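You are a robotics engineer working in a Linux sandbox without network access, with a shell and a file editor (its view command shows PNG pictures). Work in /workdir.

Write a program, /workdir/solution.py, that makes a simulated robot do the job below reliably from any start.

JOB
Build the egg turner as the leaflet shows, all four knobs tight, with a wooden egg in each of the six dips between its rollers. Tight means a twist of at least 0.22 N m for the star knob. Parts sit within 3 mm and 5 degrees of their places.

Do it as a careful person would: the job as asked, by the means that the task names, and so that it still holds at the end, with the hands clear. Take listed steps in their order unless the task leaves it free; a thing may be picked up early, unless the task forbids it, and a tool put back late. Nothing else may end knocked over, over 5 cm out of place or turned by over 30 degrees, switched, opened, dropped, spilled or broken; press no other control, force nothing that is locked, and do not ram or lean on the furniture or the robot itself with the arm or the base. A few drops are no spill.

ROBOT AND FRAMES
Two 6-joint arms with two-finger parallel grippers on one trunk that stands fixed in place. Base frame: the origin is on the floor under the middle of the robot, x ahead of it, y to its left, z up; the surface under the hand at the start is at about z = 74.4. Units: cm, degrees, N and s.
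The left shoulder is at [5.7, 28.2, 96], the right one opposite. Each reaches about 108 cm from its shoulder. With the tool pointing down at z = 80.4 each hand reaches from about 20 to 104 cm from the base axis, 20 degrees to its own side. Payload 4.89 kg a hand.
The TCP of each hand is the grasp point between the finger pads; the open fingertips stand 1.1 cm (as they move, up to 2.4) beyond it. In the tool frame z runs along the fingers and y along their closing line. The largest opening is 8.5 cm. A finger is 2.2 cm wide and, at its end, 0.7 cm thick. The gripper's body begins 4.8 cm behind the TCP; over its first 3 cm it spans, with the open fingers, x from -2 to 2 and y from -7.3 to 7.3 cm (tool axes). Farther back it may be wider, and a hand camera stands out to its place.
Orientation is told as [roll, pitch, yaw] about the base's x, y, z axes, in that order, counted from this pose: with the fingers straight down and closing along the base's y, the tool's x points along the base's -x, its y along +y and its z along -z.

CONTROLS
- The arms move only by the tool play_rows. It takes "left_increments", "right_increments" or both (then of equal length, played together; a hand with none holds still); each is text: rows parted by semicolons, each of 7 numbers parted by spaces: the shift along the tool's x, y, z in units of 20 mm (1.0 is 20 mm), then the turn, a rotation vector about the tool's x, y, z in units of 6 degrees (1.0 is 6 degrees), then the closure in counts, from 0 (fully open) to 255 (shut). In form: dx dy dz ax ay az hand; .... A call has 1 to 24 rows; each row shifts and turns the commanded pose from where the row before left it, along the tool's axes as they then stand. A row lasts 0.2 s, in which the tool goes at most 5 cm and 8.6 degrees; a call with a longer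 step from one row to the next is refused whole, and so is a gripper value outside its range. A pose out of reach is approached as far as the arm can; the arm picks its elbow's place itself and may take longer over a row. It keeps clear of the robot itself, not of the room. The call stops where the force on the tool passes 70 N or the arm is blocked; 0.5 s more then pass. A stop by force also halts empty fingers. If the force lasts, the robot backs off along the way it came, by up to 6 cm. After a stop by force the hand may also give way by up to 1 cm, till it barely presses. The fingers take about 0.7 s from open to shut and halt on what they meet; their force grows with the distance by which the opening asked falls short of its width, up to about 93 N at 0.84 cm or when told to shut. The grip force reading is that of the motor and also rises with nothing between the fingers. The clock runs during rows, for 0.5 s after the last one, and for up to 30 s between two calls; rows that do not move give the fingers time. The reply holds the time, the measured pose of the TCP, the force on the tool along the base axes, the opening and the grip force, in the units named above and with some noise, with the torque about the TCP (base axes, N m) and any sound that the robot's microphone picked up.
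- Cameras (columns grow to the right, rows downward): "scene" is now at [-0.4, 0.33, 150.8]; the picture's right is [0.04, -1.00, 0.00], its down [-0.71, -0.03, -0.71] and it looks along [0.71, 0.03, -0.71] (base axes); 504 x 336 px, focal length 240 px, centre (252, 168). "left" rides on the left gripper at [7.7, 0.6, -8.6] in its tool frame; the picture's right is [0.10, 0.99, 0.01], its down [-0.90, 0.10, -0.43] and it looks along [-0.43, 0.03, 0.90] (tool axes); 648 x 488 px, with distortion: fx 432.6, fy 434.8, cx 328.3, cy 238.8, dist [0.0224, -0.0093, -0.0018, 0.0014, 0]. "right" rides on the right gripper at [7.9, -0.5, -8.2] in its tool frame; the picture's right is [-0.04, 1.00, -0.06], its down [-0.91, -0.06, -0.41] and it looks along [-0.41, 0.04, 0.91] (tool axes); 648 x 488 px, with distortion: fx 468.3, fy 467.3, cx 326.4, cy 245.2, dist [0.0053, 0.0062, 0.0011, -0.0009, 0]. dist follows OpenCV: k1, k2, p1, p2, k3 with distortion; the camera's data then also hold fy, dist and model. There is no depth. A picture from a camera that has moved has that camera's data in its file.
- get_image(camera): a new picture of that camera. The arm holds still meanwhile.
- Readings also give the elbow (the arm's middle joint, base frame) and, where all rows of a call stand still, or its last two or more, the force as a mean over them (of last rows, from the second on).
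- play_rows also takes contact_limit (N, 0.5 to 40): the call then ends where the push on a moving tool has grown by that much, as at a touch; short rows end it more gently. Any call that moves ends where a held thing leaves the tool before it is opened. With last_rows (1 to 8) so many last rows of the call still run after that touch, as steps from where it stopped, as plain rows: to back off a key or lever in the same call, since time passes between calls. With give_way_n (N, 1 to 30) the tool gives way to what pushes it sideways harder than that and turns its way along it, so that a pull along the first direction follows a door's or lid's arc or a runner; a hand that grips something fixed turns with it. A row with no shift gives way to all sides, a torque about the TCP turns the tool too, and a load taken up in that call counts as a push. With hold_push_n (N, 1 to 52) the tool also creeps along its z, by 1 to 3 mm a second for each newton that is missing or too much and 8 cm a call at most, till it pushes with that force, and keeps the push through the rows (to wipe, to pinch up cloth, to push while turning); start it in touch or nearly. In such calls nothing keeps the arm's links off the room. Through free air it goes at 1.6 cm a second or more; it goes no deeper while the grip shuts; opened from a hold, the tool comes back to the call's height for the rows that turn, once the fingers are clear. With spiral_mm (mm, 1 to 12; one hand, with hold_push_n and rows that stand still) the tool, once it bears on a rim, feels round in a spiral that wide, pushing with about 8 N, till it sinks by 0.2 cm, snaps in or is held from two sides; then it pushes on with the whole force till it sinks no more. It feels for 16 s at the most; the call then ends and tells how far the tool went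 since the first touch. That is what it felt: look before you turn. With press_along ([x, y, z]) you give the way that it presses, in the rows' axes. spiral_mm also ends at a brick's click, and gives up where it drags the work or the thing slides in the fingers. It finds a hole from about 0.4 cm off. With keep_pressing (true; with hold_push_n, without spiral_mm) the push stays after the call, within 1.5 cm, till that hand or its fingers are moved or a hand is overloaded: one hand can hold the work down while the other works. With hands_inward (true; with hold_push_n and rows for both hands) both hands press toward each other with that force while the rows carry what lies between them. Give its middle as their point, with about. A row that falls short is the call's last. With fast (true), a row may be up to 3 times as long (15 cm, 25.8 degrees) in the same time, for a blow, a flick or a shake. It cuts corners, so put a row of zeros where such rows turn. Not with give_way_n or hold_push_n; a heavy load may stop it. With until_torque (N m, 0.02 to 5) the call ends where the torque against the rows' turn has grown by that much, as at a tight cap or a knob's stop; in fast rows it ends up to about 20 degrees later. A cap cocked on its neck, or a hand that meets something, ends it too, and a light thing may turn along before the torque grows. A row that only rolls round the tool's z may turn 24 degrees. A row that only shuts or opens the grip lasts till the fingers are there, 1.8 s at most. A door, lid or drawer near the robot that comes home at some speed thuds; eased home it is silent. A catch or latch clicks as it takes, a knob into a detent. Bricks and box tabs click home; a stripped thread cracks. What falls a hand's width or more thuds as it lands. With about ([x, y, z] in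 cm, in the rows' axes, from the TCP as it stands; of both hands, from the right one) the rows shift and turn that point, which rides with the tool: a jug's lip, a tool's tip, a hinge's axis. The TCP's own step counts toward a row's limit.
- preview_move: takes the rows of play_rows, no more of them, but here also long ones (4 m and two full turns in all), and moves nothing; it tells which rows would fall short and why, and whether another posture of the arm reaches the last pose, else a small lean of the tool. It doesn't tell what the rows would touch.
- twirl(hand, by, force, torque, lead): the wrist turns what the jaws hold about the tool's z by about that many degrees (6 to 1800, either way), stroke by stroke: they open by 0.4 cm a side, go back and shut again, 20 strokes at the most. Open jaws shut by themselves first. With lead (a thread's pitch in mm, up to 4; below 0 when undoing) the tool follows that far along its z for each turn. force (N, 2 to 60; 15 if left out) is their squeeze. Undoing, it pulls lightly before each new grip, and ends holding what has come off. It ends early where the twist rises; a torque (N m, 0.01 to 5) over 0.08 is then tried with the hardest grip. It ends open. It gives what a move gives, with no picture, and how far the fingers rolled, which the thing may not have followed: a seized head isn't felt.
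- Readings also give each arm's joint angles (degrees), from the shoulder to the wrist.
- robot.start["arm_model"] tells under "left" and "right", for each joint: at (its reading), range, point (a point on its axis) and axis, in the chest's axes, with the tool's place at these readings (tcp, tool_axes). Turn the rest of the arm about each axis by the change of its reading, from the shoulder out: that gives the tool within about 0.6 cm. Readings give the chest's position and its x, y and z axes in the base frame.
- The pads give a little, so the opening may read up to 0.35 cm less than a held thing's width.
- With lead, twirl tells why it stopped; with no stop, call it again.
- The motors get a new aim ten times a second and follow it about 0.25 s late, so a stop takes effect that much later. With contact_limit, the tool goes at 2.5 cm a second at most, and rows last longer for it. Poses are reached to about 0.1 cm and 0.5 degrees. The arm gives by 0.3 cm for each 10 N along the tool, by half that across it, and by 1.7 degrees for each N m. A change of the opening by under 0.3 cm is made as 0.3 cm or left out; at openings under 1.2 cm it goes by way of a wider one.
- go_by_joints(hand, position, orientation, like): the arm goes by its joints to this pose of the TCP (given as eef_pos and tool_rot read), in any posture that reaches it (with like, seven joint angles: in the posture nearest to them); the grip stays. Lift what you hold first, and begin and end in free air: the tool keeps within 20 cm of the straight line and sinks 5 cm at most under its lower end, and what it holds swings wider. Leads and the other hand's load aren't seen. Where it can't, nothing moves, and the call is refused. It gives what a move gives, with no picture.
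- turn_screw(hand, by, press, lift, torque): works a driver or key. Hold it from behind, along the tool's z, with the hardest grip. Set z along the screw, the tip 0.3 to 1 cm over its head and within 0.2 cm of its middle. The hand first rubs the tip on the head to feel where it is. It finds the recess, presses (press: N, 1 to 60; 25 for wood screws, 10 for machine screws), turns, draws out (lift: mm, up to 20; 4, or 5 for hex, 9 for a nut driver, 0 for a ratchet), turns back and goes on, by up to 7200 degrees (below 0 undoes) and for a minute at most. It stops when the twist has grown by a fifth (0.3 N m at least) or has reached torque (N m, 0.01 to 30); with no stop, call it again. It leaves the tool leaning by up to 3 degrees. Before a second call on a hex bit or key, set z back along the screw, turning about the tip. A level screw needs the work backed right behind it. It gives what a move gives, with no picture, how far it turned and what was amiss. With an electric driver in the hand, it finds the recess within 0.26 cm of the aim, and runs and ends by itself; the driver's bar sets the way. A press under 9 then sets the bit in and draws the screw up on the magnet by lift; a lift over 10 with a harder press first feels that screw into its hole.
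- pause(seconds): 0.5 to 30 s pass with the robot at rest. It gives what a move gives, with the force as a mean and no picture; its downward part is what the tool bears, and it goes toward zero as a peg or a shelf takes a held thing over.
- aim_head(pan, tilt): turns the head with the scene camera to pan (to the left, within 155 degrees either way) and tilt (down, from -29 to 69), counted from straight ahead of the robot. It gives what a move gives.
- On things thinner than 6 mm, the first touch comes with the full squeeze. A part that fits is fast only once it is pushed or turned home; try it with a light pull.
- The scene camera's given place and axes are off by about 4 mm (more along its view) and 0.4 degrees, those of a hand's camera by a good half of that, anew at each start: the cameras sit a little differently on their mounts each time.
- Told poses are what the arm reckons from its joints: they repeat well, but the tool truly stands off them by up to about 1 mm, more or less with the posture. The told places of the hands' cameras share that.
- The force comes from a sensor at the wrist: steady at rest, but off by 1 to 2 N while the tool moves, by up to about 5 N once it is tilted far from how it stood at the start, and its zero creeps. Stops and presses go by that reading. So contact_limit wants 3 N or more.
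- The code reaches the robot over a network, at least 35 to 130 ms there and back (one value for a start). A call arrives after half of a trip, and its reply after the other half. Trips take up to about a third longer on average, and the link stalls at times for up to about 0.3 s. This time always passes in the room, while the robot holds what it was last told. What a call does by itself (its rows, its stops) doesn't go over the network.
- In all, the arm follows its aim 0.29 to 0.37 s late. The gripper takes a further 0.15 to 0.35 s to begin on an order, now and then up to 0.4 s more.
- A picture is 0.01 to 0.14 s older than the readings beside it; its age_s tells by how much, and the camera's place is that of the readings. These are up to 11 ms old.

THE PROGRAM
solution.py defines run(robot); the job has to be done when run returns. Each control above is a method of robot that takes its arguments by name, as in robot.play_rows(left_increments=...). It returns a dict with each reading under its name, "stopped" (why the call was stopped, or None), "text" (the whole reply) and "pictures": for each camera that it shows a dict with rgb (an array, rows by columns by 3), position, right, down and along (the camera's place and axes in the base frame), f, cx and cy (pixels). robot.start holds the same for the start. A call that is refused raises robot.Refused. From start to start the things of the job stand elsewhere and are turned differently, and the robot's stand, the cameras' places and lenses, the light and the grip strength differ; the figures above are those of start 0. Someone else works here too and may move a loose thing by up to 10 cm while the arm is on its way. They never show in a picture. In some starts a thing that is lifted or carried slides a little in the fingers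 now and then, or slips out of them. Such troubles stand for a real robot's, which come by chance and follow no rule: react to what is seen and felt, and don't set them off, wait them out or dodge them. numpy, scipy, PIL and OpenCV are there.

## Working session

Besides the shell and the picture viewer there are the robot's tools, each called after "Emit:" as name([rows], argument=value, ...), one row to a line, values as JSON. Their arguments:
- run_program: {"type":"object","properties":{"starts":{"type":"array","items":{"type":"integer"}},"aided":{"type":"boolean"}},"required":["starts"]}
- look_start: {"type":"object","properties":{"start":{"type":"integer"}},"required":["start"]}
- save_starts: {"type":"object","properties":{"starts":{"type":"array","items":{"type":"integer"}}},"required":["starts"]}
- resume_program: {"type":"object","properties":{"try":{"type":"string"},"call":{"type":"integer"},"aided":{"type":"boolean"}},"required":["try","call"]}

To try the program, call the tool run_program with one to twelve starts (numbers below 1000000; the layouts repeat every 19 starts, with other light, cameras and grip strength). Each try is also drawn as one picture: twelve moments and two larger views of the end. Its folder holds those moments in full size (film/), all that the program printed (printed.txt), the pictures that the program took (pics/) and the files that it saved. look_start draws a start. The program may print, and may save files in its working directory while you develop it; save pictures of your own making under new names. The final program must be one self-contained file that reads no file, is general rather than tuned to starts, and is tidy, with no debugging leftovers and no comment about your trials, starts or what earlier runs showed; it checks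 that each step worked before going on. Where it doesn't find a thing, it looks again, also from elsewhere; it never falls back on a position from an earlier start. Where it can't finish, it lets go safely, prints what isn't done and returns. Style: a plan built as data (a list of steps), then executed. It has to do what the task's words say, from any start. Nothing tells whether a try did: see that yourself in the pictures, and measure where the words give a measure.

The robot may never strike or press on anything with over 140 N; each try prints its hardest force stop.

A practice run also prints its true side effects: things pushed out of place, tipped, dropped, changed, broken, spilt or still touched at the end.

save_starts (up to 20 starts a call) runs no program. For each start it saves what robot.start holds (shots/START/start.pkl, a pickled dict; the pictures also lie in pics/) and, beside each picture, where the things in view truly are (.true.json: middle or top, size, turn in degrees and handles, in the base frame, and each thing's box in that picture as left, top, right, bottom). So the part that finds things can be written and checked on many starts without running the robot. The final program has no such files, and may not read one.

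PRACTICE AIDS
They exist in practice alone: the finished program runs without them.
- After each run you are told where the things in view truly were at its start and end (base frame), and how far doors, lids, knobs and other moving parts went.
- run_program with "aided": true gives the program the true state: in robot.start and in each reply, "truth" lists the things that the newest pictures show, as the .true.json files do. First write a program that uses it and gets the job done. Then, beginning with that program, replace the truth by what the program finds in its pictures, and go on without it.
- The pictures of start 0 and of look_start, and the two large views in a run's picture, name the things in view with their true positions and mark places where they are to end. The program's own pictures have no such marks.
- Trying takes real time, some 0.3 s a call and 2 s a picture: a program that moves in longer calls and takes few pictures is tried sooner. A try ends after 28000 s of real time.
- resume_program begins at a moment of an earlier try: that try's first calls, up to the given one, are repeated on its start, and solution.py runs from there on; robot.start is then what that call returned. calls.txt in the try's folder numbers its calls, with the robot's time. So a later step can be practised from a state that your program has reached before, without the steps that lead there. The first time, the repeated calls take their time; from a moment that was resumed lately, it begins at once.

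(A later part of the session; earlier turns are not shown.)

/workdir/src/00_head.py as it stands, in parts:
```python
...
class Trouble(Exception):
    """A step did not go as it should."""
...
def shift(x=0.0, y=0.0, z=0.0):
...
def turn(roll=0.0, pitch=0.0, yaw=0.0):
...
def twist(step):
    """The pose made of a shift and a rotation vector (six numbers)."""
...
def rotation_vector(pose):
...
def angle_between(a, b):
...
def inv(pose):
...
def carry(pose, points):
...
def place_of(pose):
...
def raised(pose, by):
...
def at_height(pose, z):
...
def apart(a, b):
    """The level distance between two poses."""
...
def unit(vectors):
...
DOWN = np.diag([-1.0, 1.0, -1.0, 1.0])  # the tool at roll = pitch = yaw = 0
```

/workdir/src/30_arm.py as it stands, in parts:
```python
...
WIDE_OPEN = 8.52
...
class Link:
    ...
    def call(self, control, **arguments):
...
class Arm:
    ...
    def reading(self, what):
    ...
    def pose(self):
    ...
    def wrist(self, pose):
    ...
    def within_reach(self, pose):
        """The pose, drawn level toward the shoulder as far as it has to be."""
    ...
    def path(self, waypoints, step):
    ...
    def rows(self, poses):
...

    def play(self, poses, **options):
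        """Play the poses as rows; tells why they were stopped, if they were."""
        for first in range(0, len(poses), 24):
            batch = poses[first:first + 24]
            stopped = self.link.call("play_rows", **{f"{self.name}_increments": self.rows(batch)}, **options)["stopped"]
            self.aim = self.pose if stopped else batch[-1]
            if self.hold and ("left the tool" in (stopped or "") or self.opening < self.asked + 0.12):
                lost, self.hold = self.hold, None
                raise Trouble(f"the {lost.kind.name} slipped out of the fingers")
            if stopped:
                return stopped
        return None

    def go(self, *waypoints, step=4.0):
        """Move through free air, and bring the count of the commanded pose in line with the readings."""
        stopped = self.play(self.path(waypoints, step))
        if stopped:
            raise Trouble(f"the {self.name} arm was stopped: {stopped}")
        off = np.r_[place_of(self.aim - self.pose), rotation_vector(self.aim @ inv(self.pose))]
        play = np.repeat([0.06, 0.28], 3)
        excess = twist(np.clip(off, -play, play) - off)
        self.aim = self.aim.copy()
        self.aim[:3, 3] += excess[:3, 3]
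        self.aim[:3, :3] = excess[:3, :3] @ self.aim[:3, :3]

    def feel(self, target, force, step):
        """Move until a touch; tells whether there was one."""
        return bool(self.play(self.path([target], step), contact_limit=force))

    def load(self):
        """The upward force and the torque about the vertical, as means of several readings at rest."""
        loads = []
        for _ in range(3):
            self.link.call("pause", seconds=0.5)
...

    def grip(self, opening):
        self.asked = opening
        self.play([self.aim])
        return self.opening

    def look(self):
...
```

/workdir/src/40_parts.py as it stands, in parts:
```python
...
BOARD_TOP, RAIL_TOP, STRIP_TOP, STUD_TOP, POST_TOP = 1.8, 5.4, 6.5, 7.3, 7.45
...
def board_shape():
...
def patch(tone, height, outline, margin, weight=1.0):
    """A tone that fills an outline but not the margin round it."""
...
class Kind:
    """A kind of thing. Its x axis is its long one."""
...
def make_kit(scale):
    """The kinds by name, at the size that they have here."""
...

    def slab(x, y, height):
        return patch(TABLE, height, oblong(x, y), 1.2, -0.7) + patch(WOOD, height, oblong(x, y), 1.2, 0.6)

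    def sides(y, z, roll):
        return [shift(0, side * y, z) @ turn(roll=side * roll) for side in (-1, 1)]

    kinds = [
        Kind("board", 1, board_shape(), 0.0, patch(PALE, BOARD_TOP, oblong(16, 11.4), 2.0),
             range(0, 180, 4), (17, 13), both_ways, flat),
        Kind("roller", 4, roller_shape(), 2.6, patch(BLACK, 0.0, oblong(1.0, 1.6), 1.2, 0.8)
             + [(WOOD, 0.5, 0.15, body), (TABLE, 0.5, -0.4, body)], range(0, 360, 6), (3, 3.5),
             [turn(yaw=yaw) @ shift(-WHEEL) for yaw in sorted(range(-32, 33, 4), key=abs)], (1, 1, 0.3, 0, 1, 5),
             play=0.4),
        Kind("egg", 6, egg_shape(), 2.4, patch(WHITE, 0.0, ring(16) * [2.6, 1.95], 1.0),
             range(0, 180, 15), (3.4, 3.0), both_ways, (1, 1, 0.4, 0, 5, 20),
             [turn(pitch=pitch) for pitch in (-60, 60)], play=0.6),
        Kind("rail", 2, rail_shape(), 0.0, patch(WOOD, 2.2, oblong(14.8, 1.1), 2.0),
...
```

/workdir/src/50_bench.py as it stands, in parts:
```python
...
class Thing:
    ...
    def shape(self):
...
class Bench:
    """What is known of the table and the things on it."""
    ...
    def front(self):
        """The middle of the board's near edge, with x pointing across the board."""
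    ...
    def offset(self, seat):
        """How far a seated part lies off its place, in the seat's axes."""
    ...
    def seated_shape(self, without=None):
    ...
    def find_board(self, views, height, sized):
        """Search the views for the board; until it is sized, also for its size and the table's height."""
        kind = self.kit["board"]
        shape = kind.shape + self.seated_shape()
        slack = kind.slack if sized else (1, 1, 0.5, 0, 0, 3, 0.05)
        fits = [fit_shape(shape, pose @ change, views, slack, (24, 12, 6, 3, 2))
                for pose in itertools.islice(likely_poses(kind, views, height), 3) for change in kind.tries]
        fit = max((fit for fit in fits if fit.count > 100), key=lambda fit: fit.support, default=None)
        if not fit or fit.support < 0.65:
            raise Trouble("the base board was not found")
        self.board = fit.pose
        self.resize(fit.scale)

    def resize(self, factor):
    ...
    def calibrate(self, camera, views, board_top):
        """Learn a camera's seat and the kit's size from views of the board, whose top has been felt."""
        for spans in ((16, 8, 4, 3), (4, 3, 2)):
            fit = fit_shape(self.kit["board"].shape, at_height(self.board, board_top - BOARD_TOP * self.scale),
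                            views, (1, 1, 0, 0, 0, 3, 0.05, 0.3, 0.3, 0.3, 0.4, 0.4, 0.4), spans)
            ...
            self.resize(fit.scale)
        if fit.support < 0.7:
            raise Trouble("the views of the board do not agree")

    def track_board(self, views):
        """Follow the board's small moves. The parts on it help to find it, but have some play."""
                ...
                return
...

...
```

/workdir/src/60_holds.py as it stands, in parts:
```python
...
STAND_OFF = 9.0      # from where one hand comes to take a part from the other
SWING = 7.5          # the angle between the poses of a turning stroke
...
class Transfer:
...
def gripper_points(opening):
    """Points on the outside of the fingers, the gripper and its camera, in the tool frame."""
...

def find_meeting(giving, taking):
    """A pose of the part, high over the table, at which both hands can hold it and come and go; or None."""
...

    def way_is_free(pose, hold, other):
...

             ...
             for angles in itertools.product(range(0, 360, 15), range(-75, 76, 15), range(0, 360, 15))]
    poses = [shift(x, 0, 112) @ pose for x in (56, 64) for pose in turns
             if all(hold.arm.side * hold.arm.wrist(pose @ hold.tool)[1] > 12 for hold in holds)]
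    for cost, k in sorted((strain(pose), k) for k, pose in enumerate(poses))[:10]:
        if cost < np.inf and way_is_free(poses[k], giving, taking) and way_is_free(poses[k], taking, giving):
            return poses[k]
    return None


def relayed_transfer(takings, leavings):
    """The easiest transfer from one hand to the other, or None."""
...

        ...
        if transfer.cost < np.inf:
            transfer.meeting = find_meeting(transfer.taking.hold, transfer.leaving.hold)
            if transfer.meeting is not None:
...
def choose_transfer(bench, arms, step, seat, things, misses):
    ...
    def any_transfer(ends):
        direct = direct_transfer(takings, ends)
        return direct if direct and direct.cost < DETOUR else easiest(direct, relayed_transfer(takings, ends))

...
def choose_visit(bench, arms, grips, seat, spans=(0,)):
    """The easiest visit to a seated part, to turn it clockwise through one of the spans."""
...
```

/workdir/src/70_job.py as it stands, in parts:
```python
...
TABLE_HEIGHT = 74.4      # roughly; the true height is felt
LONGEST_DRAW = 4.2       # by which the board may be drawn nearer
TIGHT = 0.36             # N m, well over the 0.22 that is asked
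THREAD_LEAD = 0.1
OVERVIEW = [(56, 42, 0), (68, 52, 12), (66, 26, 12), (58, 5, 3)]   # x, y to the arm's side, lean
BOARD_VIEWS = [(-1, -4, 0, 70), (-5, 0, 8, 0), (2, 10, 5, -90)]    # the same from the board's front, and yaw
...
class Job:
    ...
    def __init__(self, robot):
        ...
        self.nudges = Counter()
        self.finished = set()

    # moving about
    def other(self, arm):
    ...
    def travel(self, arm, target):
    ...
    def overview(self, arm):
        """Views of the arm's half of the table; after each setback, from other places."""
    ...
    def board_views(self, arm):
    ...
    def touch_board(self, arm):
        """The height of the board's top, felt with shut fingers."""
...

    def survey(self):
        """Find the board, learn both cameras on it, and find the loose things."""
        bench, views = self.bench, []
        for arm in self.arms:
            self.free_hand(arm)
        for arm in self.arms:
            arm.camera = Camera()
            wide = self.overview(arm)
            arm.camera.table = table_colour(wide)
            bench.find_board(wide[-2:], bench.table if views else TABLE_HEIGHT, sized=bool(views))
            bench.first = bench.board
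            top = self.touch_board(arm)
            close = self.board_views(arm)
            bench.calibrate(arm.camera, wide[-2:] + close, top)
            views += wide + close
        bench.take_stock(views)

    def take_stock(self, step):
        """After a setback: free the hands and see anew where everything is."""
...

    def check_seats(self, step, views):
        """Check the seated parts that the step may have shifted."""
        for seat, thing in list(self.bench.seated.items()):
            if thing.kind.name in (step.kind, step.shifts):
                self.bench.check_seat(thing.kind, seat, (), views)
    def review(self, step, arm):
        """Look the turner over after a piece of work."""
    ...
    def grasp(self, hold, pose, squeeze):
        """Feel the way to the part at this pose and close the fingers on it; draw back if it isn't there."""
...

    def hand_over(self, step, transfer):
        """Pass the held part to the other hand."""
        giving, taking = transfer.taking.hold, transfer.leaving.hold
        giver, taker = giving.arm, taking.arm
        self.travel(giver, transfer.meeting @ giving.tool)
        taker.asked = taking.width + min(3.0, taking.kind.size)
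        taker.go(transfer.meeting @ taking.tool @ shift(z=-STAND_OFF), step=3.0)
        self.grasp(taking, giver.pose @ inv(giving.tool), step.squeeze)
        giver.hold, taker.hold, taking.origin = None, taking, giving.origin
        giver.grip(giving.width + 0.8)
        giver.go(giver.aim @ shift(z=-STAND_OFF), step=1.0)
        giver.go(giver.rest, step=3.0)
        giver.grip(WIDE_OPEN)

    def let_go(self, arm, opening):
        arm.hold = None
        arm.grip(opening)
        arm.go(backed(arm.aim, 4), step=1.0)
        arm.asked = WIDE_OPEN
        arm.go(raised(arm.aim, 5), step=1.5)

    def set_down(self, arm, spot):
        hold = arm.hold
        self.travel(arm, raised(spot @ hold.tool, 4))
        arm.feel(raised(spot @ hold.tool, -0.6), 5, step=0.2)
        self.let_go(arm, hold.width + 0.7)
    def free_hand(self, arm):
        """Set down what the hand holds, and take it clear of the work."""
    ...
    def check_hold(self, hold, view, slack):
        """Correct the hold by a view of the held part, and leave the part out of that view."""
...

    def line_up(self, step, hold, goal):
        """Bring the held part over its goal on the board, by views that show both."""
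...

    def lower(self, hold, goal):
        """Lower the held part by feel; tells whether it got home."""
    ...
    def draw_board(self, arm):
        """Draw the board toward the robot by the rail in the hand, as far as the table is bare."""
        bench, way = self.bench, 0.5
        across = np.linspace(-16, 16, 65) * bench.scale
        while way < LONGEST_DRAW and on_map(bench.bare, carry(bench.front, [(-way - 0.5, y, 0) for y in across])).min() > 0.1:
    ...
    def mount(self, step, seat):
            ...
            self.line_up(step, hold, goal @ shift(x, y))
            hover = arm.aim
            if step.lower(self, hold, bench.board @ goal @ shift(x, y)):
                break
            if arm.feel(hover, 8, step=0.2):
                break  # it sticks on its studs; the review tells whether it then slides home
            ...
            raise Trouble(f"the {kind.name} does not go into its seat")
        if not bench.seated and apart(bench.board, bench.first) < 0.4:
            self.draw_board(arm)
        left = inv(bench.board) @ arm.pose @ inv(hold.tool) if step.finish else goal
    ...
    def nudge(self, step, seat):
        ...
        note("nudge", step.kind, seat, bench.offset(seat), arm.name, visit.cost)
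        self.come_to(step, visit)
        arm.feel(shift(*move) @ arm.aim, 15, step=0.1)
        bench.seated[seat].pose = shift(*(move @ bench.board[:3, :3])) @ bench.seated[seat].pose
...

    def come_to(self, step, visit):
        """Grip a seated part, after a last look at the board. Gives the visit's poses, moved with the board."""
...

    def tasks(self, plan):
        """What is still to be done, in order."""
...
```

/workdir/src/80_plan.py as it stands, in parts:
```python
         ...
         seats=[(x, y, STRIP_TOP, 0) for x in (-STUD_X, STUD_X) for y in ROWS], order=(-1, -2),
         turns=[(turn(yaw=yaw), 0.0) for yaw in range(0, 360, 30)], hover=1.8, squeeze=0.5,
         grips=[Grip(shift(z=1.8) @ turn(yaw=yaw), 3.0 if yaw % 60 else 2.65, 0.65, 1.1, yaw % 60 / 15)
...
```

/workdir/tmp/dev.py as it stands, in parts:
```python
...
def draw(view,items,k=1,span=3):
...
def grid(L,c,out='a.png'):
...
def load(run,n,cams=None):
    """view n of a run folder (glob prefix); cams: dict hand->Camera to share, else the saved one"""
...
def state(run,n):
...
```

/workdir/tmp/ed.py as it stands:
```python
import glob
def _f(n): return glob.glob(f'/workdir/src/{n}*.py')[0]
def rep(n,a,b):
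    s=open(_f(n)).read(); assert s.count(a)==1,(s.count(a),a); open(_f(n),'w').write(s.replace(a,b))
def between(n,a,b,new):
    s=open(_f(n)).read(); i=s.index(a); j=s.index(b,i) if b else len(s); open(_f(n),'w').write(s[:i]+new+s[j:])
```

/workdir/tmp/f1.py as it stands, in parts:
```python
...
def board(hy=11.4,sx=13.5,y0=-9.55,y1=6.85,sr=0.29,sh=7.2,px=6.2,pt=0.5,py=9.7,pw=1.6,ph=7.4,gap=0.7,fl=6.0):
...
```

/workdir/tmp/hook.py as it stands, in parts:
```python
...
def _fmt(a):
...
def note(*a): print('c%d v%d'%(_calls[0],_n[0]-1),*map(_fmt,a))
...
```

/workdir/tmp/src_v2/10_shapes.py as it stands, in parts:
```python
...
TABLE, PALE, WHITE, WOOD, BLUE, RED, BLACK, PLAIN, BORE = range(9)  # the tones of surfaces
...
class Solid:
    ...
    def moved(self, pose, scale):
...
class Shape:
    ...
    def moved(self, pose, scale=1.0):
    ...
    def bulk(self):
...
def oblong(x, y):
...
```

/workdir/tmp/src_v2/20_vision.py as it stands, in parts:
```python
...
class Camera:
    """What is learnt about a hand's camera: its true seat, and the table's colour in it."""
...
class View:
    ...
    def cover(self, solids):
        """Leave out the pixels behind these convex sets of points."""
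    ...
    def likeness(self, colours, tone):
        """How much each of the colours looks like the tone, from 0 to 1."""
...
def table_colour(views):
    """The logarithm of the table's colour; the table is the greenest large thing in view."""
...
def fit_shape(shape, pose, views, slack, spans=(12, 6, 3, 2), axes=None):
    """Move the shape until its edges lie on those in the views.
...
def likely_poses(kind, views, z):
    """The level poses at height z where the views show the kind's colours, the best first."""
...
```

View /workdir/tmp/a.png

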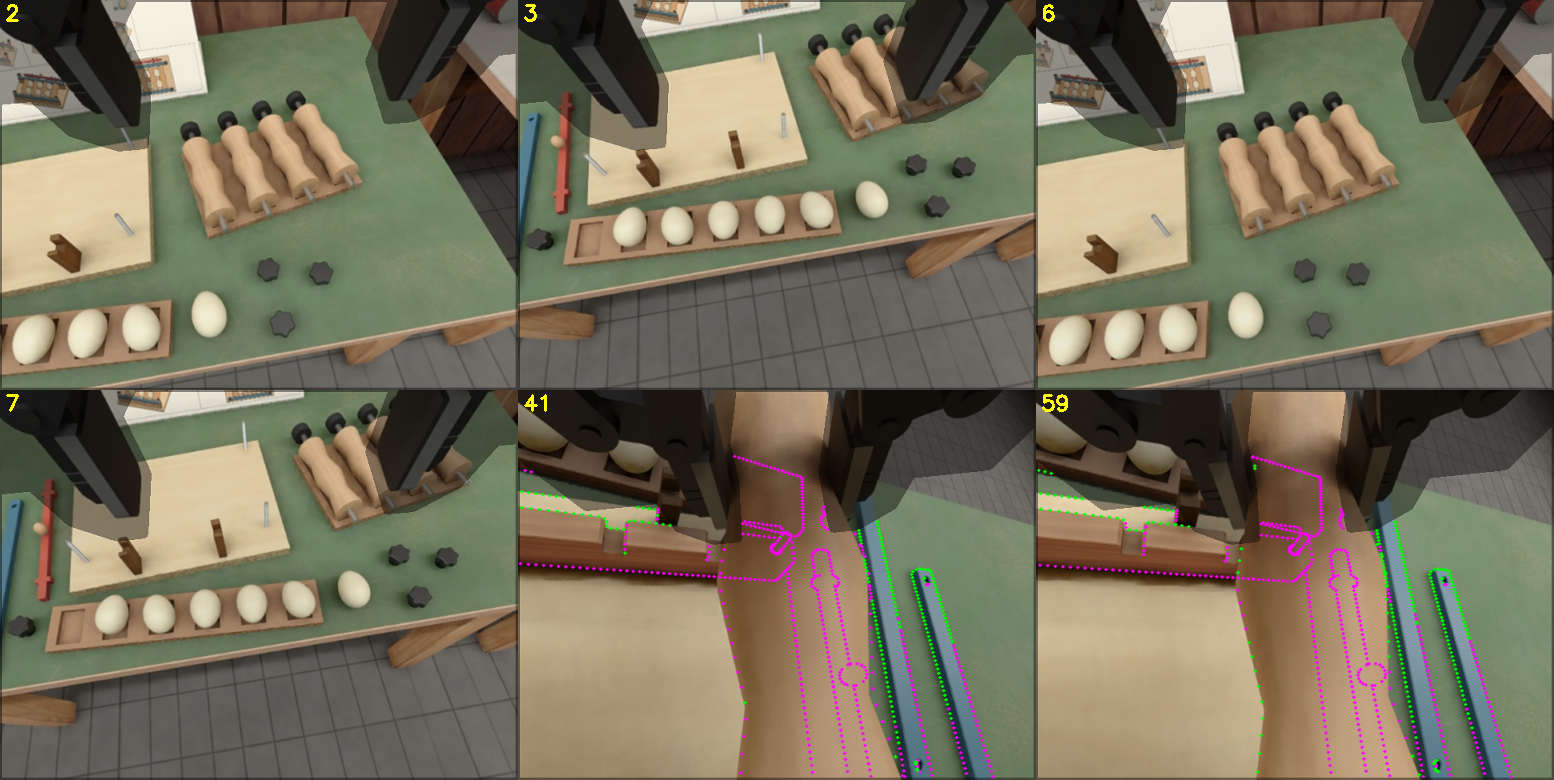

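```bash
cd /workdir && cat > tmp/t15.py <<'E'
exec(open('/workdir/tmp/dev.py').read())
ims=[]
for run,ns in [('026_start59',(0,1,2,3)),('026_start60',(0,1,2,3)),('026_start58',(0,1,2,3)),('026_start72',(0,1,2,3)),('026_start71',(0,1,2,3))]:
    cam=Camera(); views=[load(run,n,dict(right=cam,left=cam)) for n in ns]; cam.table=table_colour(views); views=views[-2:]
    kind=make_kit(1)['board']
    fits=[(pose@c,fit_shape(kind.shape,pose@c,views,(1,1,.5,0,0,3,.05),(24,12,6,3,2))) for pose in itertools.islice(likely_poses(kind,views,74.4),3) for c in kind.tries]
    b=state(run,40); print(run,'true',_fmt(b.board),round(b.scale,3))
    for p,f in fits: print('  ',_fmt(p),_fmt(f.pose),round(f.support,2),f.count,round(f.scale,3))
    f=max((f for p,f in fits),key=lambda f:f.support)
    if len(ims)<4:
        ims.append(draw(views[1],[(kind.shape.moved(np.eye(4),f.scale),f.pose)],.8)); l=views[1].likeness(views[1].rgb,PALE)
        ims.append(cv2.resize(cv2.cvtColor((l*255).astype('u1')[::-1,::-1],cv2.COLOR_GRAY2BGR),None,fx=.8,fy=.8))
grid(ims,2)
E
python3 tmp/t15.py; head -5 runs/026_start60/printed.txt
```

```text
026_start59 true <85.32 7.93 74.01 | 0.00 0.00 97.86> 1.046
   <89.25 2.75 74.40 | 0.00 0.00 8.00> <90.61 2.65 74.36 | 0.00 0.00 6.96> 0.38 709 0.988
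   <89.25 2.75 74.40 | 0.00 0.00 -172.00> <91.20 3.19 74.29 | 0.00 0.00 -173.17> 0.37 709 1.03
   <126.75 -14.25 74.40 | 0.00 0.00 28.00> <125.26 -12.55 74.49 | 0.00 0.00 27.84> 0.24 424 0.931
   <126.75 -14.25 74.40 | 0.00 0.00 -152.00> <127.18 -14.39 73.62 | 0.00 0.00 -153.82> 0.26 500 0.901
   <120.00 -2.25 74.40 | 0.00 0.00 96.00> <120.96 -1.94 73.56 | 0.00 0.00 95.36> 0.55 430 0.962
   <120.00 -2.25 74.40 | 0.00 0.00 -84.00> <120.48 -2.20 73.87 | 0.00 0.00 -84.56> 0.49 398 0.95
026_start60 true <85.30 6.84 73.61 | 0.00 0.00 96.64> 1.082
   <86.50 1.25 74.40 | 0.00 0.00 8.00> <86.55 1.46 73.77 | 0.00 0.00 6.79> 0.24 777 1.032
   <86.50 1.25 74.40 | 0.00 0.00 -172.00> <86.97 1.44 73.79 | 0.00 0.00 -173.28> 0.23 839 1.027
   <115.25 12.00 74.40 | 0.00 0.00 92.00> <116.92 12.55 73.31 | 0.00 0.00 92.31> 0.53 435 1.006
   <115.25 12.00 74.40 | 0.00 0.00 -88.00> <115.49 9.96 73.39 | 0.00 0.00 -86.91> 0.53 473 0.849
   <79.75 13.50 74.40 | 0.00 0.00 12.00> <79.08 11.96 75.39 | 0.00 0.00 11.89> 0.19 534 0.985
   <79.75 13.50 74.40 | 0.00 0.00 -168.00> <79.15 11.87 75.13 | 0.00 0.00 -171.98> 0.19 667 1.016
026_start58 true <87.62 2.92 74.01 | 0.00 0.00 -97.23> 0.947
   <88.00 3.50 74.40 | 0.00 0.00 84.00> <87.57 2.97 74.34 | 0.00 0.00 82.85> 0.56 709 0.947
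   <88.00 3.50 74.40 | 0.00 0.00 -96.00> <87.58 2.99 74.34 | 0.00 0.00 -97.11> 0.98 708 0.948
   <118.50 -3.00 74.40 | 0.00 0.00 172.00> <120.65 -2.29 73.10 | 0.00 0.00 174.30> 0.39 484 1.01
   <118.50 -3.00 74.40 | 0.00 0.00 -8.00> <116.68 -3.88 75.07 | 0.00 0.00 -4.91> 0.41 435 0.901
   <75.00 5.25 74.40 | 0.00 0.00 84.00> <76.30 5.75 74.12 | 0.00 0.00 83.55> 0.18 598 1.037
   <75.00 5.25 74.40 | 0.00 0.00 -96.00> <75.00 4.62 74.28 | 0.00 0.00 -97.67> 0.17 666 0.948
026_start72 true <91.52 4.98 73.83 | 0.00 0.00 -85.18> 0.963
   <93.25 5.25 74.40 | 0.00 0.00 96.00> <94.19 5.23 73.91 | 0.00 0.00 94.83> 0.52 823 0.965
   <93.25 5.25 74.40 | 0.00 0.00 -84.00> <94.21 5.22 73.91 | 0.00 0.00 -85.18> 0.98 743 0.965
   <124.25 -11.50 74.40 | 0.00 0.00 0.00> <124.24 -11.87 74.42 | 0.00 0.00 -1.58> 0.55 440 0.964
   <124.25 -11.50 74.40 | 0.00 0.00 180.00> <125.55 -11.64 73.60 | 0.00 0.00 177.84> 0.46 479 0.982
   <94.25 -11.75 74.40 | 0.00 0.00 92.00> <93.22 -12.29 76.39 | 0.00 0.00 94.22> 0.24 883 0.907
   <94.25 -11.75 74.40 | 0.00 0.00 -88.00> <92.62 -12.57 76.48 | 0.00 0.00 -88.77> 0.25 834 0.906
026_start71 true <79.11 3.33 73.21 | 0.00 0.00 99.40> 0.927
   <81.25 2.00 74.40 | 0.00 0.00 96.00> <81.25 3.25 73.58 | 0.00 0.00 97.82> 0.98 742 0.925
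   <81.25 2.00 74.40 | 0.00 0.00 -84.00> <82.59 3.56 71.52 | 0.00 0.00 -82.27> 0.45 760 0.966
   <109.25 4.75 74.40 | 0.00 0.00 112.00> <110.60 4.34 73.61 | 0.00 0.00 107.30> 0.21 433 0.878
   <109.25 4.75 74.40 | 0.00 0.00 -68.00> <110.70 4.09 73.91 | 0.00 0.00 -75.31> 0.27 366 0.831
   <68.00 3.50 74.40 | 0.00 0.00 80.00> <68.02 3.38 75.30 | 0.00 0.00 80.98> 0.17 627 0.973
   <68.00 3.50 74.40 | 0.00 0.00 -100.00> <66.87 2.96 76.08 | 0.00 0.00 -98.64> 0.11 682 0.952
Setback: the base board was not found.
Setback: the base board was not found.
Setback: the base board was not found.
c60 v25 == CHECKPOINT mount rail clock 103.80 12:03
c60 v25 hold rail [0 6.90 1.80 0] left <12.33 0.00 4.20 | 0.00 0.00 180.00> 1.08 None
```

View /workdir/tmp/a.png

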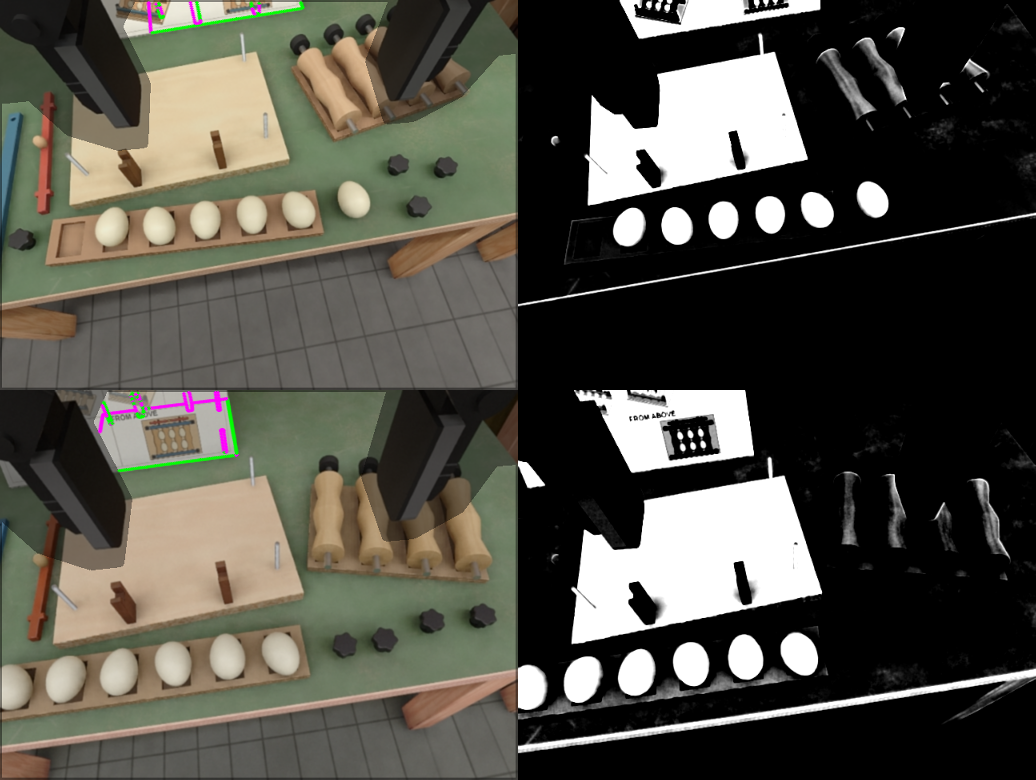

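```bash
cd /workdir && for s in 62 70 71; do echo == $s; grep -E "seat roller|CHECKPOINT" runs/026_start$s/printed.txt | awk '/CHECKPOINT/{if(l!="")print h, l; h=$1" "$5" "$6" t="$8; l=""; next} {for(i=1;i<=NF;i++) if($i ~ /^</) l=l" "substr($i,2)} END{print h,l}' | tail -n +4 | paste - - | cut -c1-200; done; grep -h "seat knob" runs/026_start*/printed.txt | awk '{print $8,$9}' | sort -n | head -12 | tr '\n' ';'; grep -B8 "not in its seat" runs/026_start60/printed.txt | grep knob
```

```text
== 62
c158 mount roller t=295.40  0.04 0.07 -0.02 -0.05	c178 mount strip t=324.20  0.02 0.05 -0.03 -0.05
c199 mount strip t=357.80  0.03 0.07 -0.02 -0.02	c219 mount knob t=392.30  0.03 0.06 -0.02 -0.02
c411 take_stock knob t=765.40  0.06 0.09 -0.00 -0.01	c438 tighten knob t=805.40  0.02 0.01 -0.01 -0.02
c503 mount knob t=909.20  0.05 0.08 0.01 -0.00	c740 take_stock knob t=1316.60  0.06 0.11 0.01 -0.00
c1170 take_stock knob t=1864.00  0.07 0.13 0.03 -0.01	c1197 tighten knob t=1905.50  -0.00 0.06 -0.02 -0.04
c1396 mount knob t=2157.10  0.01 0.08 -0.01 -0.05	c1793 take_stock knob t=2738.40  0.06 0.11 0.05 0.06
c2416 take_stock knob t=3504.20  0.03 0.09 0.03 0.07	c2442 tighten knob t=3540.70  0.04 0.09 0.02 0.02
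c2752 mount knob t=3914.30  0.04 0.08 0.03 0.04	c2840 take_stock knob t=4138.30  0.05 0.10 0.04 0.07
c3186 take_stock knob t=4557.50  0.07 0.11 0.06 0.09	c3600 take_stock knob t=5063.70  0.06 0.12 0.07 0.11
c4054 take_stock knob t=5617.40  0.07 0.11 0.06 0.10	c4488 take_stock knob t=6142.00  0.07 0.12 0.07 0.13
c4514 tighten knob t=6176.70  0.03 0.07 0.03 0.06	c4672 mount bar t=6379.10  0.01 0.08 0.03 0.11
c4811 stand_down clock t=15:46 	
== 70
c140 mount roller t=270.90  0.04 -0.07 0.01 0.03	c160 mount strip t=302.70  0.03 -0.08 0.03 0.05
c181 mount strip t=339.40  0.05 -0.08 0.03 0.04	c201 mount knob t=372.60  0.05 -0.09 0.03 0.05
c229 tighten knob t=414.00  0.02 -0.10 0.03 0.03	c356 mount knob t=664.40  0.02 -0.09 -0.00 0.03
c389 tighten knob t=713.90  0.02 -0.10 -0.01 0.01	c496 take_stock knob t=954.30  0.08 -0.03 0.06 0.07
c529 mount knob t=1014.70  0.06 -0.04 0.05 0.05	c561 tighten knob t=1061.20  0.08 -0.03 0.13 0.15
c726 mount knob t=1378.40  0.07 -0.01 0.14 0.17	c758 nudge roller t=1422.20  0.06 -0.05 0.11 -0.03
c876 take_stock knob t=1672.00  0.10 -0.04 0.11 -0.09	c902 tighten knob t=1709.70  0.08 -0.07 0.10 -0.13
c964 mount bar t=1803.30  0.02 -0.11 0.06 -0.16	c986 nudge bar t=1843.10  0.07 -0.08 0.11 -0.09
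c1114 stand_down clock t=12:51 	
== 71
c153 mount roller t=319.60  0.06 0.09 0.04 0.05	c183 mount strip t=384.20  0.06 0.09 0.03 0.05
c203 mount strip t=416.60  0.04 0.07 0.01 0.03	c223 mount knob t=448.90  0.04 0.07 0.02 0.03
c251 tighten knob t=492.10  0.06 0.09 0.02 0.04	c416 mount knob t=809.80  0.06 0.09 0.01 0.01
c445 tighten knob t=854.80  0.07 0.11 0.04 0.06	c579 mount knob t=1132.20  0.08 0.12 -0.04 -0.08
c608 tighten knob t=1177.30  0.07 0.09 -0.07 -0.13	c859 mount knob t=1582.70  0.08 0.11 -0.06 -0.11
c891 tighten knob t=1628.30  0.19 0.20 0.02 -0.04	c1044 nudge roller t=1922.00  0.02 0.22 0.03 -0.04
c1056 nudge roller t=1945.20  0.01 0.04 0.03 -0.03	c1069 take_stock bar t=1968.10  0.03 0.06 0.04 -0.03
c1099 mount bar t=2025.60  0.03 0.06 0.03 -0.03	c1238 stand_down clock t=12:58 
0.00 17;0.00 19;0.00 19;0.00 22;0.00 23;0.00 23;0.00 25;0.00 26;0.00 26;0.00 30;0.00 31;0.02 131;c925 v126    seat knob [13.50 -9.70] True 1.00 18 <-0.52 -0.50 -0.00 | 0.00 0.00 21.95>
c925 v126    seat knob [13.50 6.90] True 0.81 42 <0.14 -0.47 -0.00 | 0.00 0.00 -100.97>
c925 v126    seat knob [-13.50 -9.70] True 0.63 23 <-0.71 -0.16 0.00 | 0.00 0.00 -110.07>
```

```bash
cd /workdir && cp -r src tmp/src_v3 && cat > tmp/e1.py <<'E'
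exec(open('/workdir/tmp/ed.py').read())
between('30','    def play(self','    def feel(self','''    def play(self, poses, **options):
        """Play the poses as rows; tells why they were stopped, if they were."""
        for first in range(0, len(poses), 24):
            batch = poses[first:first + 24]
            options[f"{self.name}_increments"] = self.rows(batch)
            stopped = self.link.call("play_rows", **options)["stopped"]
            if np.linalg.norm(place_of(batch[-1] - self.pose)) > 1.5 or angle_between(batch[-1], self.pose) > 5:
                stopped = stopped or "it fell short"
            self.aim = self.pose if stopped else batch[-1]
            if self.hold and ("left the tool" in (stopped or "") or self.opening < self.asked + 0.12):
                lost, self.hold = self.hold, None
                raise Trouble(f"the {lost.kind.name} slipped out of the fingers")
            if stopped:
                return stopped
        return None

    def recount(self):
        """Bring the count of the commanded pose in line with the readings; the hand has to be free."""
        off = np.r_[place_of(self.aim - self.pose), rotation_vector(self.aim @ inv(self.pose))]
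        play = np.repeat([0.06, 0.28], 3)
        excess = twist(np.clip(off, -play, play) - off)
        self.aim = self.aim.copy()
        self.aim[:3, 3] += excess[:3, 3]
        self.aim[:3, :3] = excess[:3, :3] @ self.aim[:3, :3]

    def go(self, *waypoints, step=4.0):
        """Move through free air."""
        stopped = self.play(self.path(waypoints, step))
        if stopped:
            raise Trouble(f"the {self.name} arm was stopped: {stopped}")
        self.recount()

''')
between('50','    def track_board','    def check_seat','''    def track_board(self, *choices):
        """Follow the board's small moves, by the first list of views that shows it well.

        The parts on it help to find it, but have some play.
        """
        own, seated = self.kit["board"].shape, self.seated_shape()
        for views in choices:
            whole = max((fit_shape(own + seated, self.board, views, (0.1, 0.1, 0, 0, 0, 0.5), spans)
                         for spans in ((10, 5, 3), (40, 20, 10, 5, 3))), key=lambda fit: fit.support)
            if whole.support > 0.6:
                start = whole.pose if apart(whole.pose, self.board) > 0.2 or angle_between(whole.pose, self.board) > 0.7 else self.board
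                fit = fit_shape(own + seated.bulk(), start, views, (0.03, 0.03, 0, 0, 0, 0.1), (6, 3, 2))
                note("board", whole.support, fit.support, fit.count, inv(self.board) @ fit.pose)
                self.board = fit.pose
                return
        raise Trouble("the board is not where it was")

''')
rep('50','fit.support < 0.65:\n            raise Trouble("the base','fit.support < 0.7:\n            raise Trouble("the base')
rep('40','''Kind("board", 1, board_shape(), 0.0, patch(PALE, BOARD_TOP, oblong(16, 11.4), 2.0),
             range(0, 180, 4), (17, 13), both_ways, flat),''','''Kind("board", 1, board_shape(), 0.0, patch(PALE, BOARD_TOP, oblong(16, 11.4), 2.0, 0.6)
             + patch(TABLE, BOARD_TOP, oblong(16, 11.4), 2.0, -0.6), range(0, 180, 4), (17, 13), both_ways, flat),''')
between('70','    def survey','    def take_stock','''    def survey(self):
        """Find the board, learn both cameras on it, and find the loose things."""
        bench, views = self.bench, {}
        for arm in self.arms:
            self.free_hand(arm)
        for arm in self.arms:
            arm.camera = Camera()
            views[arm] = self.overview(arm)
            arm.camera.table = table_colour(views[arm])
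        bench.find_board([view for wide in views.values() for view in wide[-2:]], TABLE_HEIGHT, sized=False)
        bench.first = bench.board
        for arm in self.arms[::-1]:
            top = self.touch_board(arm)
            views[arm] += self.board_views(arm)
            bench.calibrate(arm.camera, views[arm][-5:], top)
        bench.take_stock(sum(views.values(), []))

''')
rep('70','''            if thing.kind.name in (step.kind, step.shifts):''','''            if thing.kind.name in (step.kind, step.shifts) and seat not in self.finished:''')
rep('70','''        self.finished = set()
''','''        self.finished = set()    # the seats of the tight knobs
        self.drawn = False       # whether the board has been drawn nearer
''')
rep('70','''        if not bench.seated and apart(bench.board, bench.first) < 0.4:
            self.draw_board(arm)''','''        if not self.drawn:
            self.draw_board(arm)''')
rep('70','''        bench, way = self.bench, 0.5
''','''        bench, way, self.drawn = self.bench, 0.5, True
''')
rep('70','''            hover = arm.aim
''','''            height = arm.aim[2, 3]
''')
rep('70','if arm.feel(hover, 8, step=0.2):','if arm.feel(at_height(arm.aim, height), 8, step=0.2):')
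between('70','    def hand_over','    def let_go','''    def hand_over(self, step, transfer):
        """Pass the held part to the other hand."""
        giving, taking = transfer.taking.hold, transfer.leaving.hold
        giver, taker = giving.arm, taking.arm

        def waiting():
            return giver.pose @ inv(giving.tool) @ taking.tool @ shift(z=-STAND_OFF)

        self.travel(giver, transfer.meeting @ giving.tool)
        self.inspect(giving)
        taker.asked = taking.width + min(3.0, taking.kind.size)
        taker.go(waiting(), step=3.0)
        self.check_hold(giving, self.look_across(giver), (0.05, 0.05, 0.02, 0, 0.3, 0))
        self.grasp(taking, giver.pose @ inv(giving.tool), step.squeeze)
        if taker.opening - taking.width < giver.opening - giving.width - 0.12:
            taker.grip(taking.width + 1.5)
            taker.go(waiting(), taker.rest, step=2.0)
            raise Trouble(f"the other hand got no firm hold of the {taking.kind.name}")
        giver.hold, taker.hold, taking.origin = None, taking, giving.origin
        giver.grip(giving.width + 0.8)
        giver.go(giver.aim @ shift(z=-STAND_OFF), step=1.0)
        giver.go(giver.rest, step=3.0)
        giver.grip(WIDE_OPEN)

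''')
between('70','    def line_up','    def lower','''    def look_across(self, arm):
        """A view of what the arm holds, from the other hand."""
        view = self.other(arm).look()
        body = np.vstack([gripper_points(arm.opening), gripper_points(WIDE_OPEN) - [0, 0, 15]])
        view.cover([carry(arm.pose, body)])
        return view

    def inspect(self, hold):
        """See from both hands how a held part sits in the fingers. Gives the two views."""
        across, before = self.look_across(hold.arm), hold.tool
        if hold.kind.size > 5:
            self.check_hold(hold, across, (0.1, 0.1, 0.1, 0, 2, 0))
            hold.tool = before @ turn(pitch=rotation_vector(inv(before) @ hold.tool)[1])
        own = hold.arm.look()
        self.check_hold(hold, own, (0.1, 0.02, 0.02, 0, 2 * (hold.kind.name == "knob"), 0))
        return own, across

    def line_up(self, step, hold, goal):
        """Bring the held part over its goal on the board, by views that show both."""
        arm, bench = hold.arm, self.bench

        def over(height):
            return raised(bench.board @ goal @ hold.tool, height)

        aside = 3 * unit(over(0)[:3, 0] * [1, 1, 0])
        self.travel(arm, shift(*aside * (aside[0] < 1.5)) @ over(17 - goal[2, 3]))
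        own, across = self.inspect(hold)
        bench.track_board([own], [own, across])
        if apart(arm.within_reach(over(0)), over(0)) > 0.15:
            raise Trouble(f"the {hold.kind.name} cannot be seated as it is held")
        arm.go(over(14 - goal[2, 3]), over(step.hover * bench.scale), step=1.5)
        self.check_hold(hold, arm.look(), (0.1, 0.02, 0.02, 0, 0, 0))
        arm.go(over(step.hover * bench.scale))

''')
rep('70','''        self.come_to(step, visit)
        arm.feel(shift(*move)''','''        self.grasp(visit.hold, self.come_to(visit)[0] @ inv(visit.hold.tool), step.squeeze)
        arm.feel(shift(*move)''')
between('70','    def come_to','    def tasks','''    def come_to(self, visit):
        """Come over a seated part, with a last look at the board. Gives the visit's poses, moved with the board."""
        arm, before = visit.hold.arm, self.bench.board
        self.travel(arm, raised(visit.tools[0], 11))
        own = arm.look()
        self.bench.track_board([own], [own, self.look_across(arm)])
        tools = [self.bench.board @ inv(before) @ tool for tool in visit.tools]
        arm.asked = visit.opening
        arm.go(raised(tools[0], 11), raised(tools[0], 3), step=1.5)
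        return tools

    def turn_knob(self, arm, stroke, idle, twists):
        """Turn the gripped knob through a stroke; tells whether it got tight.

        Once it resists, it is turned bit by bit, and the twist after each bit is added to twists.
        """
        ahead = stroke[1:]
        while ahead:
            if twists and max(twists[-4:]) >= SNUG:
                arm.play([ahead.pop(0)])
                twists.append(arm.load()[1] - idle)
                note("   torque", twists[-1])
            elif arm.play(ahead[::-2][::-1], until_torque=SNUG):
                twists.append(SNUG)
                note("   torque", "stop")
                ahead = ahead[np.argmin([angle_between(pose, arm.aim) for pose in ahead]) + 1:]
            else:
                break
            if sum(twist > TIGHT for twist in twists) >= 3:
                return True
            if sum(twist > SNUG for twist in twists) > 16:
                raise Trouble("the knob does not get tight")
        return False

    def tighten(self, step, seat):
        """Run a knob down stroke by stroke, and tighten it by the torque at the wrist."""
        bench = self.bench
        visit = choose_visit(bench, self.arms, step.grips, seat, (180, 120, 60))
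        hold, arm, height = visit.hold, visit.hold.arm, bench.offset(seat)[2]
        note("stroke", arm.name, len(visit.tools), hold.tool @ DOWN, visit.cost, height)
        visit.opening = hold.width + 1.2
        knob = self.come_to(visit)[0] @ inv(hold.tool)
        angles = np.arange(2 * len(visit.tools) - 1) * SWING / 2
        idle, twists = [arm.load()[1]], []
        self.grasp(hold, knob, step.squeeze)
        for sunk in np.arange(0, LONGEST_THREAD, THREAD_LEAD * angles[-1] / 360):
            stroke = [raised(knob, -min(sunk, height)) @ turn(yaw=-angle) @ hold.tool for angle in angles]
            bench.seated[seat].pose = inv(bench.board) @ stroke[0] @ inv(hold.tool)
            if self.turn_knob(arm, stroke, np.mean(idle[-8:]), twists):
                break
            arm.grip(visit.opening)
            arm.play(stroke[::-4], fast=True)
            arm.recount()
            idle.append(arm.reading("ft_torque")[2])
            if arm.grip(hold.width - step.squeeze, stroke[0]) < hold.width - 0.4:
                raise Trouble("the knob is off its stud")
        else:
            raise Trouble("the knob does not get tight")
        note("tight", height - sunk, arm.opening, np.std(idle))
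        self.finished.add(seat)
        self.let_go(arm, visit.opening)
        self.review(step, arm)

''')
rep('30','''    def grip(self, opening):
        self.asked = opening
        self.play([self.aim])''','''    def grip(self, opening, pose=None):
        self.asked = opening
        self.play([self.aim if pose is None else pose])''')
rep('70','''TIGHT = 0.36             # N m, well over the 0.22 that is asked
THREAD_LEAD = 0.1
''','''SNUG, TIGHT = 0.12, 0.3  # N m; a knob is tight once three readings pass TIGHT, well over the 0.22 that is asked
THREAD_LEAD, LONGEST_THREAD = 0.1, 1.1
''')
rep('80','hover=1.8, squeeze=0.5,','hover=1.8, squeeze=1.0,')
rep('60','''def find_meeting(giving, taking):''','''def find_meeting(bench, giving, taking):''')
rep('60','''    poses = [shift(x, 0, 112) @ pose for x in (56, 64) for pose in turns
             if all(hold.arm.side * hold.arm.wrist(pose @ hold.tool)[1] > 12 for hold in holds)]
    for cost, k in sorted((strain(pose), k) for k, pose in enumerate(poses))[:10]:
        if cost < np.inf and way_is_free(poses[k], giving, taking) and way_is_free(poses[k], taking, giving):
            return poses[k]
    return None
''','''    turns = [pose for pose in turns if all(hold.arm.side * hold.arm.wrist(pose @ hold.tool)[1] > 12 for hold in holds)]
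    for before in (5, 12, 20):
        for pose in sorted((shift(bench.front[0, 3] - before, 0, 110) @ pose for pose in turns), key=strain)[:10]:
            if strain(pose) < np.inf and way_is_free(pose, giving, taking) and way_is_free(pose, taking, giving):
                return pose
    return None
''')
rep('60','def relayed_transfer(takings, leavings):','def relayed_transfer(bench, takings, leavings):')
rep('60','find_meeting(transfer.taking','find_meeting(bench, transfer.taking')
rep('60','relayed_transfer(takings, ends)','relayed_transfer(bench, takings, ends)')
E
python3 tmp/e1.py && cat > tmp/t15.py <<'E'
exec(open('/workdir/tmp/dev.py').read())
for run,ns,ck in [('026_start59',(12,13,14,15,19,20,21,22),None),('026_start60',(0,1,2,3,19,20,21,22),None),('026_start58',(0,1,2,3,7,8,9,10),None),('026_start72',(0,1,2,3,7,8,9,10),None),
   ('026_start63',range(154,162),'ck1238'),('026_start70',range(78,86),'ck529'),('026_start59',range(42,50),'ck152'),('026_start60',range(127,135),137)]:
    views=[load(run,n) for n in ns]; views=views[2:4]+views[6:]
    b=state(run,ck) if ck else Bench(); kind=b.kit['board']
    fits=[(pose@c,fit_shape(kind.shape+b.seated_shape(),pose@c,views,kind.slack if ck else (1,1,.5,0,0,3,.05),(24,12,6,3,2))) for pose in itertools.islice(likely_poses(kind,views,b.table if ck else 74.4),3) for c in kind.tries]
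    b=state(run,ck or 28); print(run,ck,'true',_fmt(b.board),_fmt(fits[0][0]),[round(float(f.support),2) for p,f in fits])
E
python3 tmp/t15.py
```

```text
Traceback (most recent call last):
  File "/workdir/tmp/t15.py", line 6, in <module>
    fits=[(pose@c,fit_shape(kind.shape+b.seated_shape(),pose@c,views,kind.slack if ck else (1,1,.5,0,0,3,.05),(24,12,6,3,2))) for pose in itertools.islice(likely_poses(kind,views,b.table if ck else 74.4),3) for c in kind.tries]
                                                                                                                                          ~~~~~~~~~~~~~~~~^^^^^^^^^^^^^^^^^^^^^^^^^^^^^^^^^^^^^^^^^^^^^^^^^^^^
  File "<string>", line 474, in likely_poses
  File "<string>", line 457, in map_layers
  File "<string>", line 327, in likeness
TypeError: unsupported operand type(s) for -: 'float' and 'NoneType'
```

```bash
cd /workdir && sed -i 's/    views=\[load(run,n) for n in ns\]; views=views\[2:4\]+views\[6:\]/    views=[load(run,n) for n in ns]\n    for h in (views[:4],views[4:]):\n        t=table_colour(h)\n        for v in h: v.camera.table=t\n    views=views[2:4]+views[6:]/' tmp/t15.py && python3 tmp/t15.py; cat tmp/t7.py
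```

```text
026_start59 None true <86.20 7.84 74.01 | 0.00 0.00 97.04> <85.75 7.75 74.40 | 0.00 0.00 96.00> [0.94, 0.51, 0.36, 0.46, 0.21, 0.22]
026_start60 None true <85.30 6.84 73.61 | 0.00 0.00 96.64> <84.50 5.25 74.40 | 0.00 0.00 96.00> [0.75, 0.41, 0.4, 0.37, 0.29, 0.28]
026_start58 None true <87.64 2.93 74.01 | 0.00 0.00 -97.21> <86.75 3.00 74.40 | 0.00 0.00 84.00> [0.29, 0.61, 0.37, 0.27, 0.33, 0.37]
026_start72 None true <91.48 4.92 73.83 | 0.00 0.00 -85.11> <93.00 4.75 74.40 | 0.00 0.00 96.00> [0.51, 0.92, 0.47, 0.46, 0.41, 0.46]
026_start63 ck1238 true <84.54 2.60 73.89 | 0.00 0.00 -92.94> <123.75 -13.00 73.89 | 0.00 0.00 0.00> [0.28, 0.3, 0.24, 0.28, 0.19, 0.18]
026_start70 ck529 true <85.21 5.72 73.85 | 0.00 0.00 -92.02> <116.00 2.75 73.85 | 0.00 0.00 88.00> [0.21, 0.19, 0.62, 0.91, 0.16, 0.17]
026_start59 ck152 true <85.33 7.95 74.01 | 0.00 0.00 97.84> <84.75 7.75 74.01 | 0.00 0.00 96.00> [0.91, 0.29, 0.38, 0.34, 0.11, 0.16]
026_start60 137 true <81.85 4.80 73.61 | 0.00 0.00 94.18> <116.75 13.75 73.61 | 0.00 0.00 92.00> [0.25, 0.23, 0.15, 0.17, 0.21, 0.18]
exec(open('/workdir/tmp/dev.py').read())
import time
cv2.setNumThreads(1)
res=pickle.load(open('/workdir/tmp/cal010.pkl','rb'))
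def bench_of(s):
    l,r,B,sc=res[s]
    b=Bench(); b.board=b.first=B; b.resize(sc)
    L,b.bare=pickle.load(open(f'/workdir/tmp/loose{s}.pkl','rb')); b.loose=[Thing(b.kit[k],b.kit[k].steadied(p)) for k,p in L]
    return b
def tell(v):
    T=v.hold.tool@DOWN
    return '%s%.0f/%.0f'%(v.hold.arm.name[0].upper(),abs(v.hold.grip.frame[0,3]),tilt_of(v.tools[0]@DOWN))
def draw_in(b):
    way=.5
    while way < LONGEST_DRAW and on_map(b.bare, carry(b.front, [(-way - 0.5, y, 0) for y in np.linspace(-16, 16, 65) *b.scale])).min() > 0.1: way+=.1
    b.board=shift(*(-way*b.front[:3,0]))@b.board; return way
if __name__=='__main__' and len(sys.argv)>1 and sys.argv[0].endswith('t7.py'):
  for s in map(int,sys.argv[1].split(',')):
    b=bench_of(s); arms=fake_arms(s)
    out=[]; t0=time.time()
    for step in PLAN:
        out.append('| '+step.kind)
        for seat in sorted(step.seats, key=lambda seat: b.place(seat)[:2, 3] @ step.order):
            things=[t for t in b.loose if t.kind.name==step.kind]
            h=choose_transfer(b,arms,step,seat,things,[])
            if h:
                b.loose.remove(h.taking.thing)
                out.append((tell(h.taking)+'>' if h.meeting is not None else '')+tell(h.leaving)+':%.1f'%h.cost)
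            else: out.append('NONE')
            if not b.seated: way=draw_in(b)
            b.seated[seat]=Thing(b.kit[step.kind],b.sized(seat))
            if step.finish:
                v=choose_visit(b,arms,step.grips,seat,(180,120,60)); out.append('(%s %d %.1f)'%(tell(v),(len(v.tools)-1)*SWING,v.cost))
    print(s,'draw %.1f'%way,' '.join(out),'t%.0f'%(time.time()-t0),flush=True)
```

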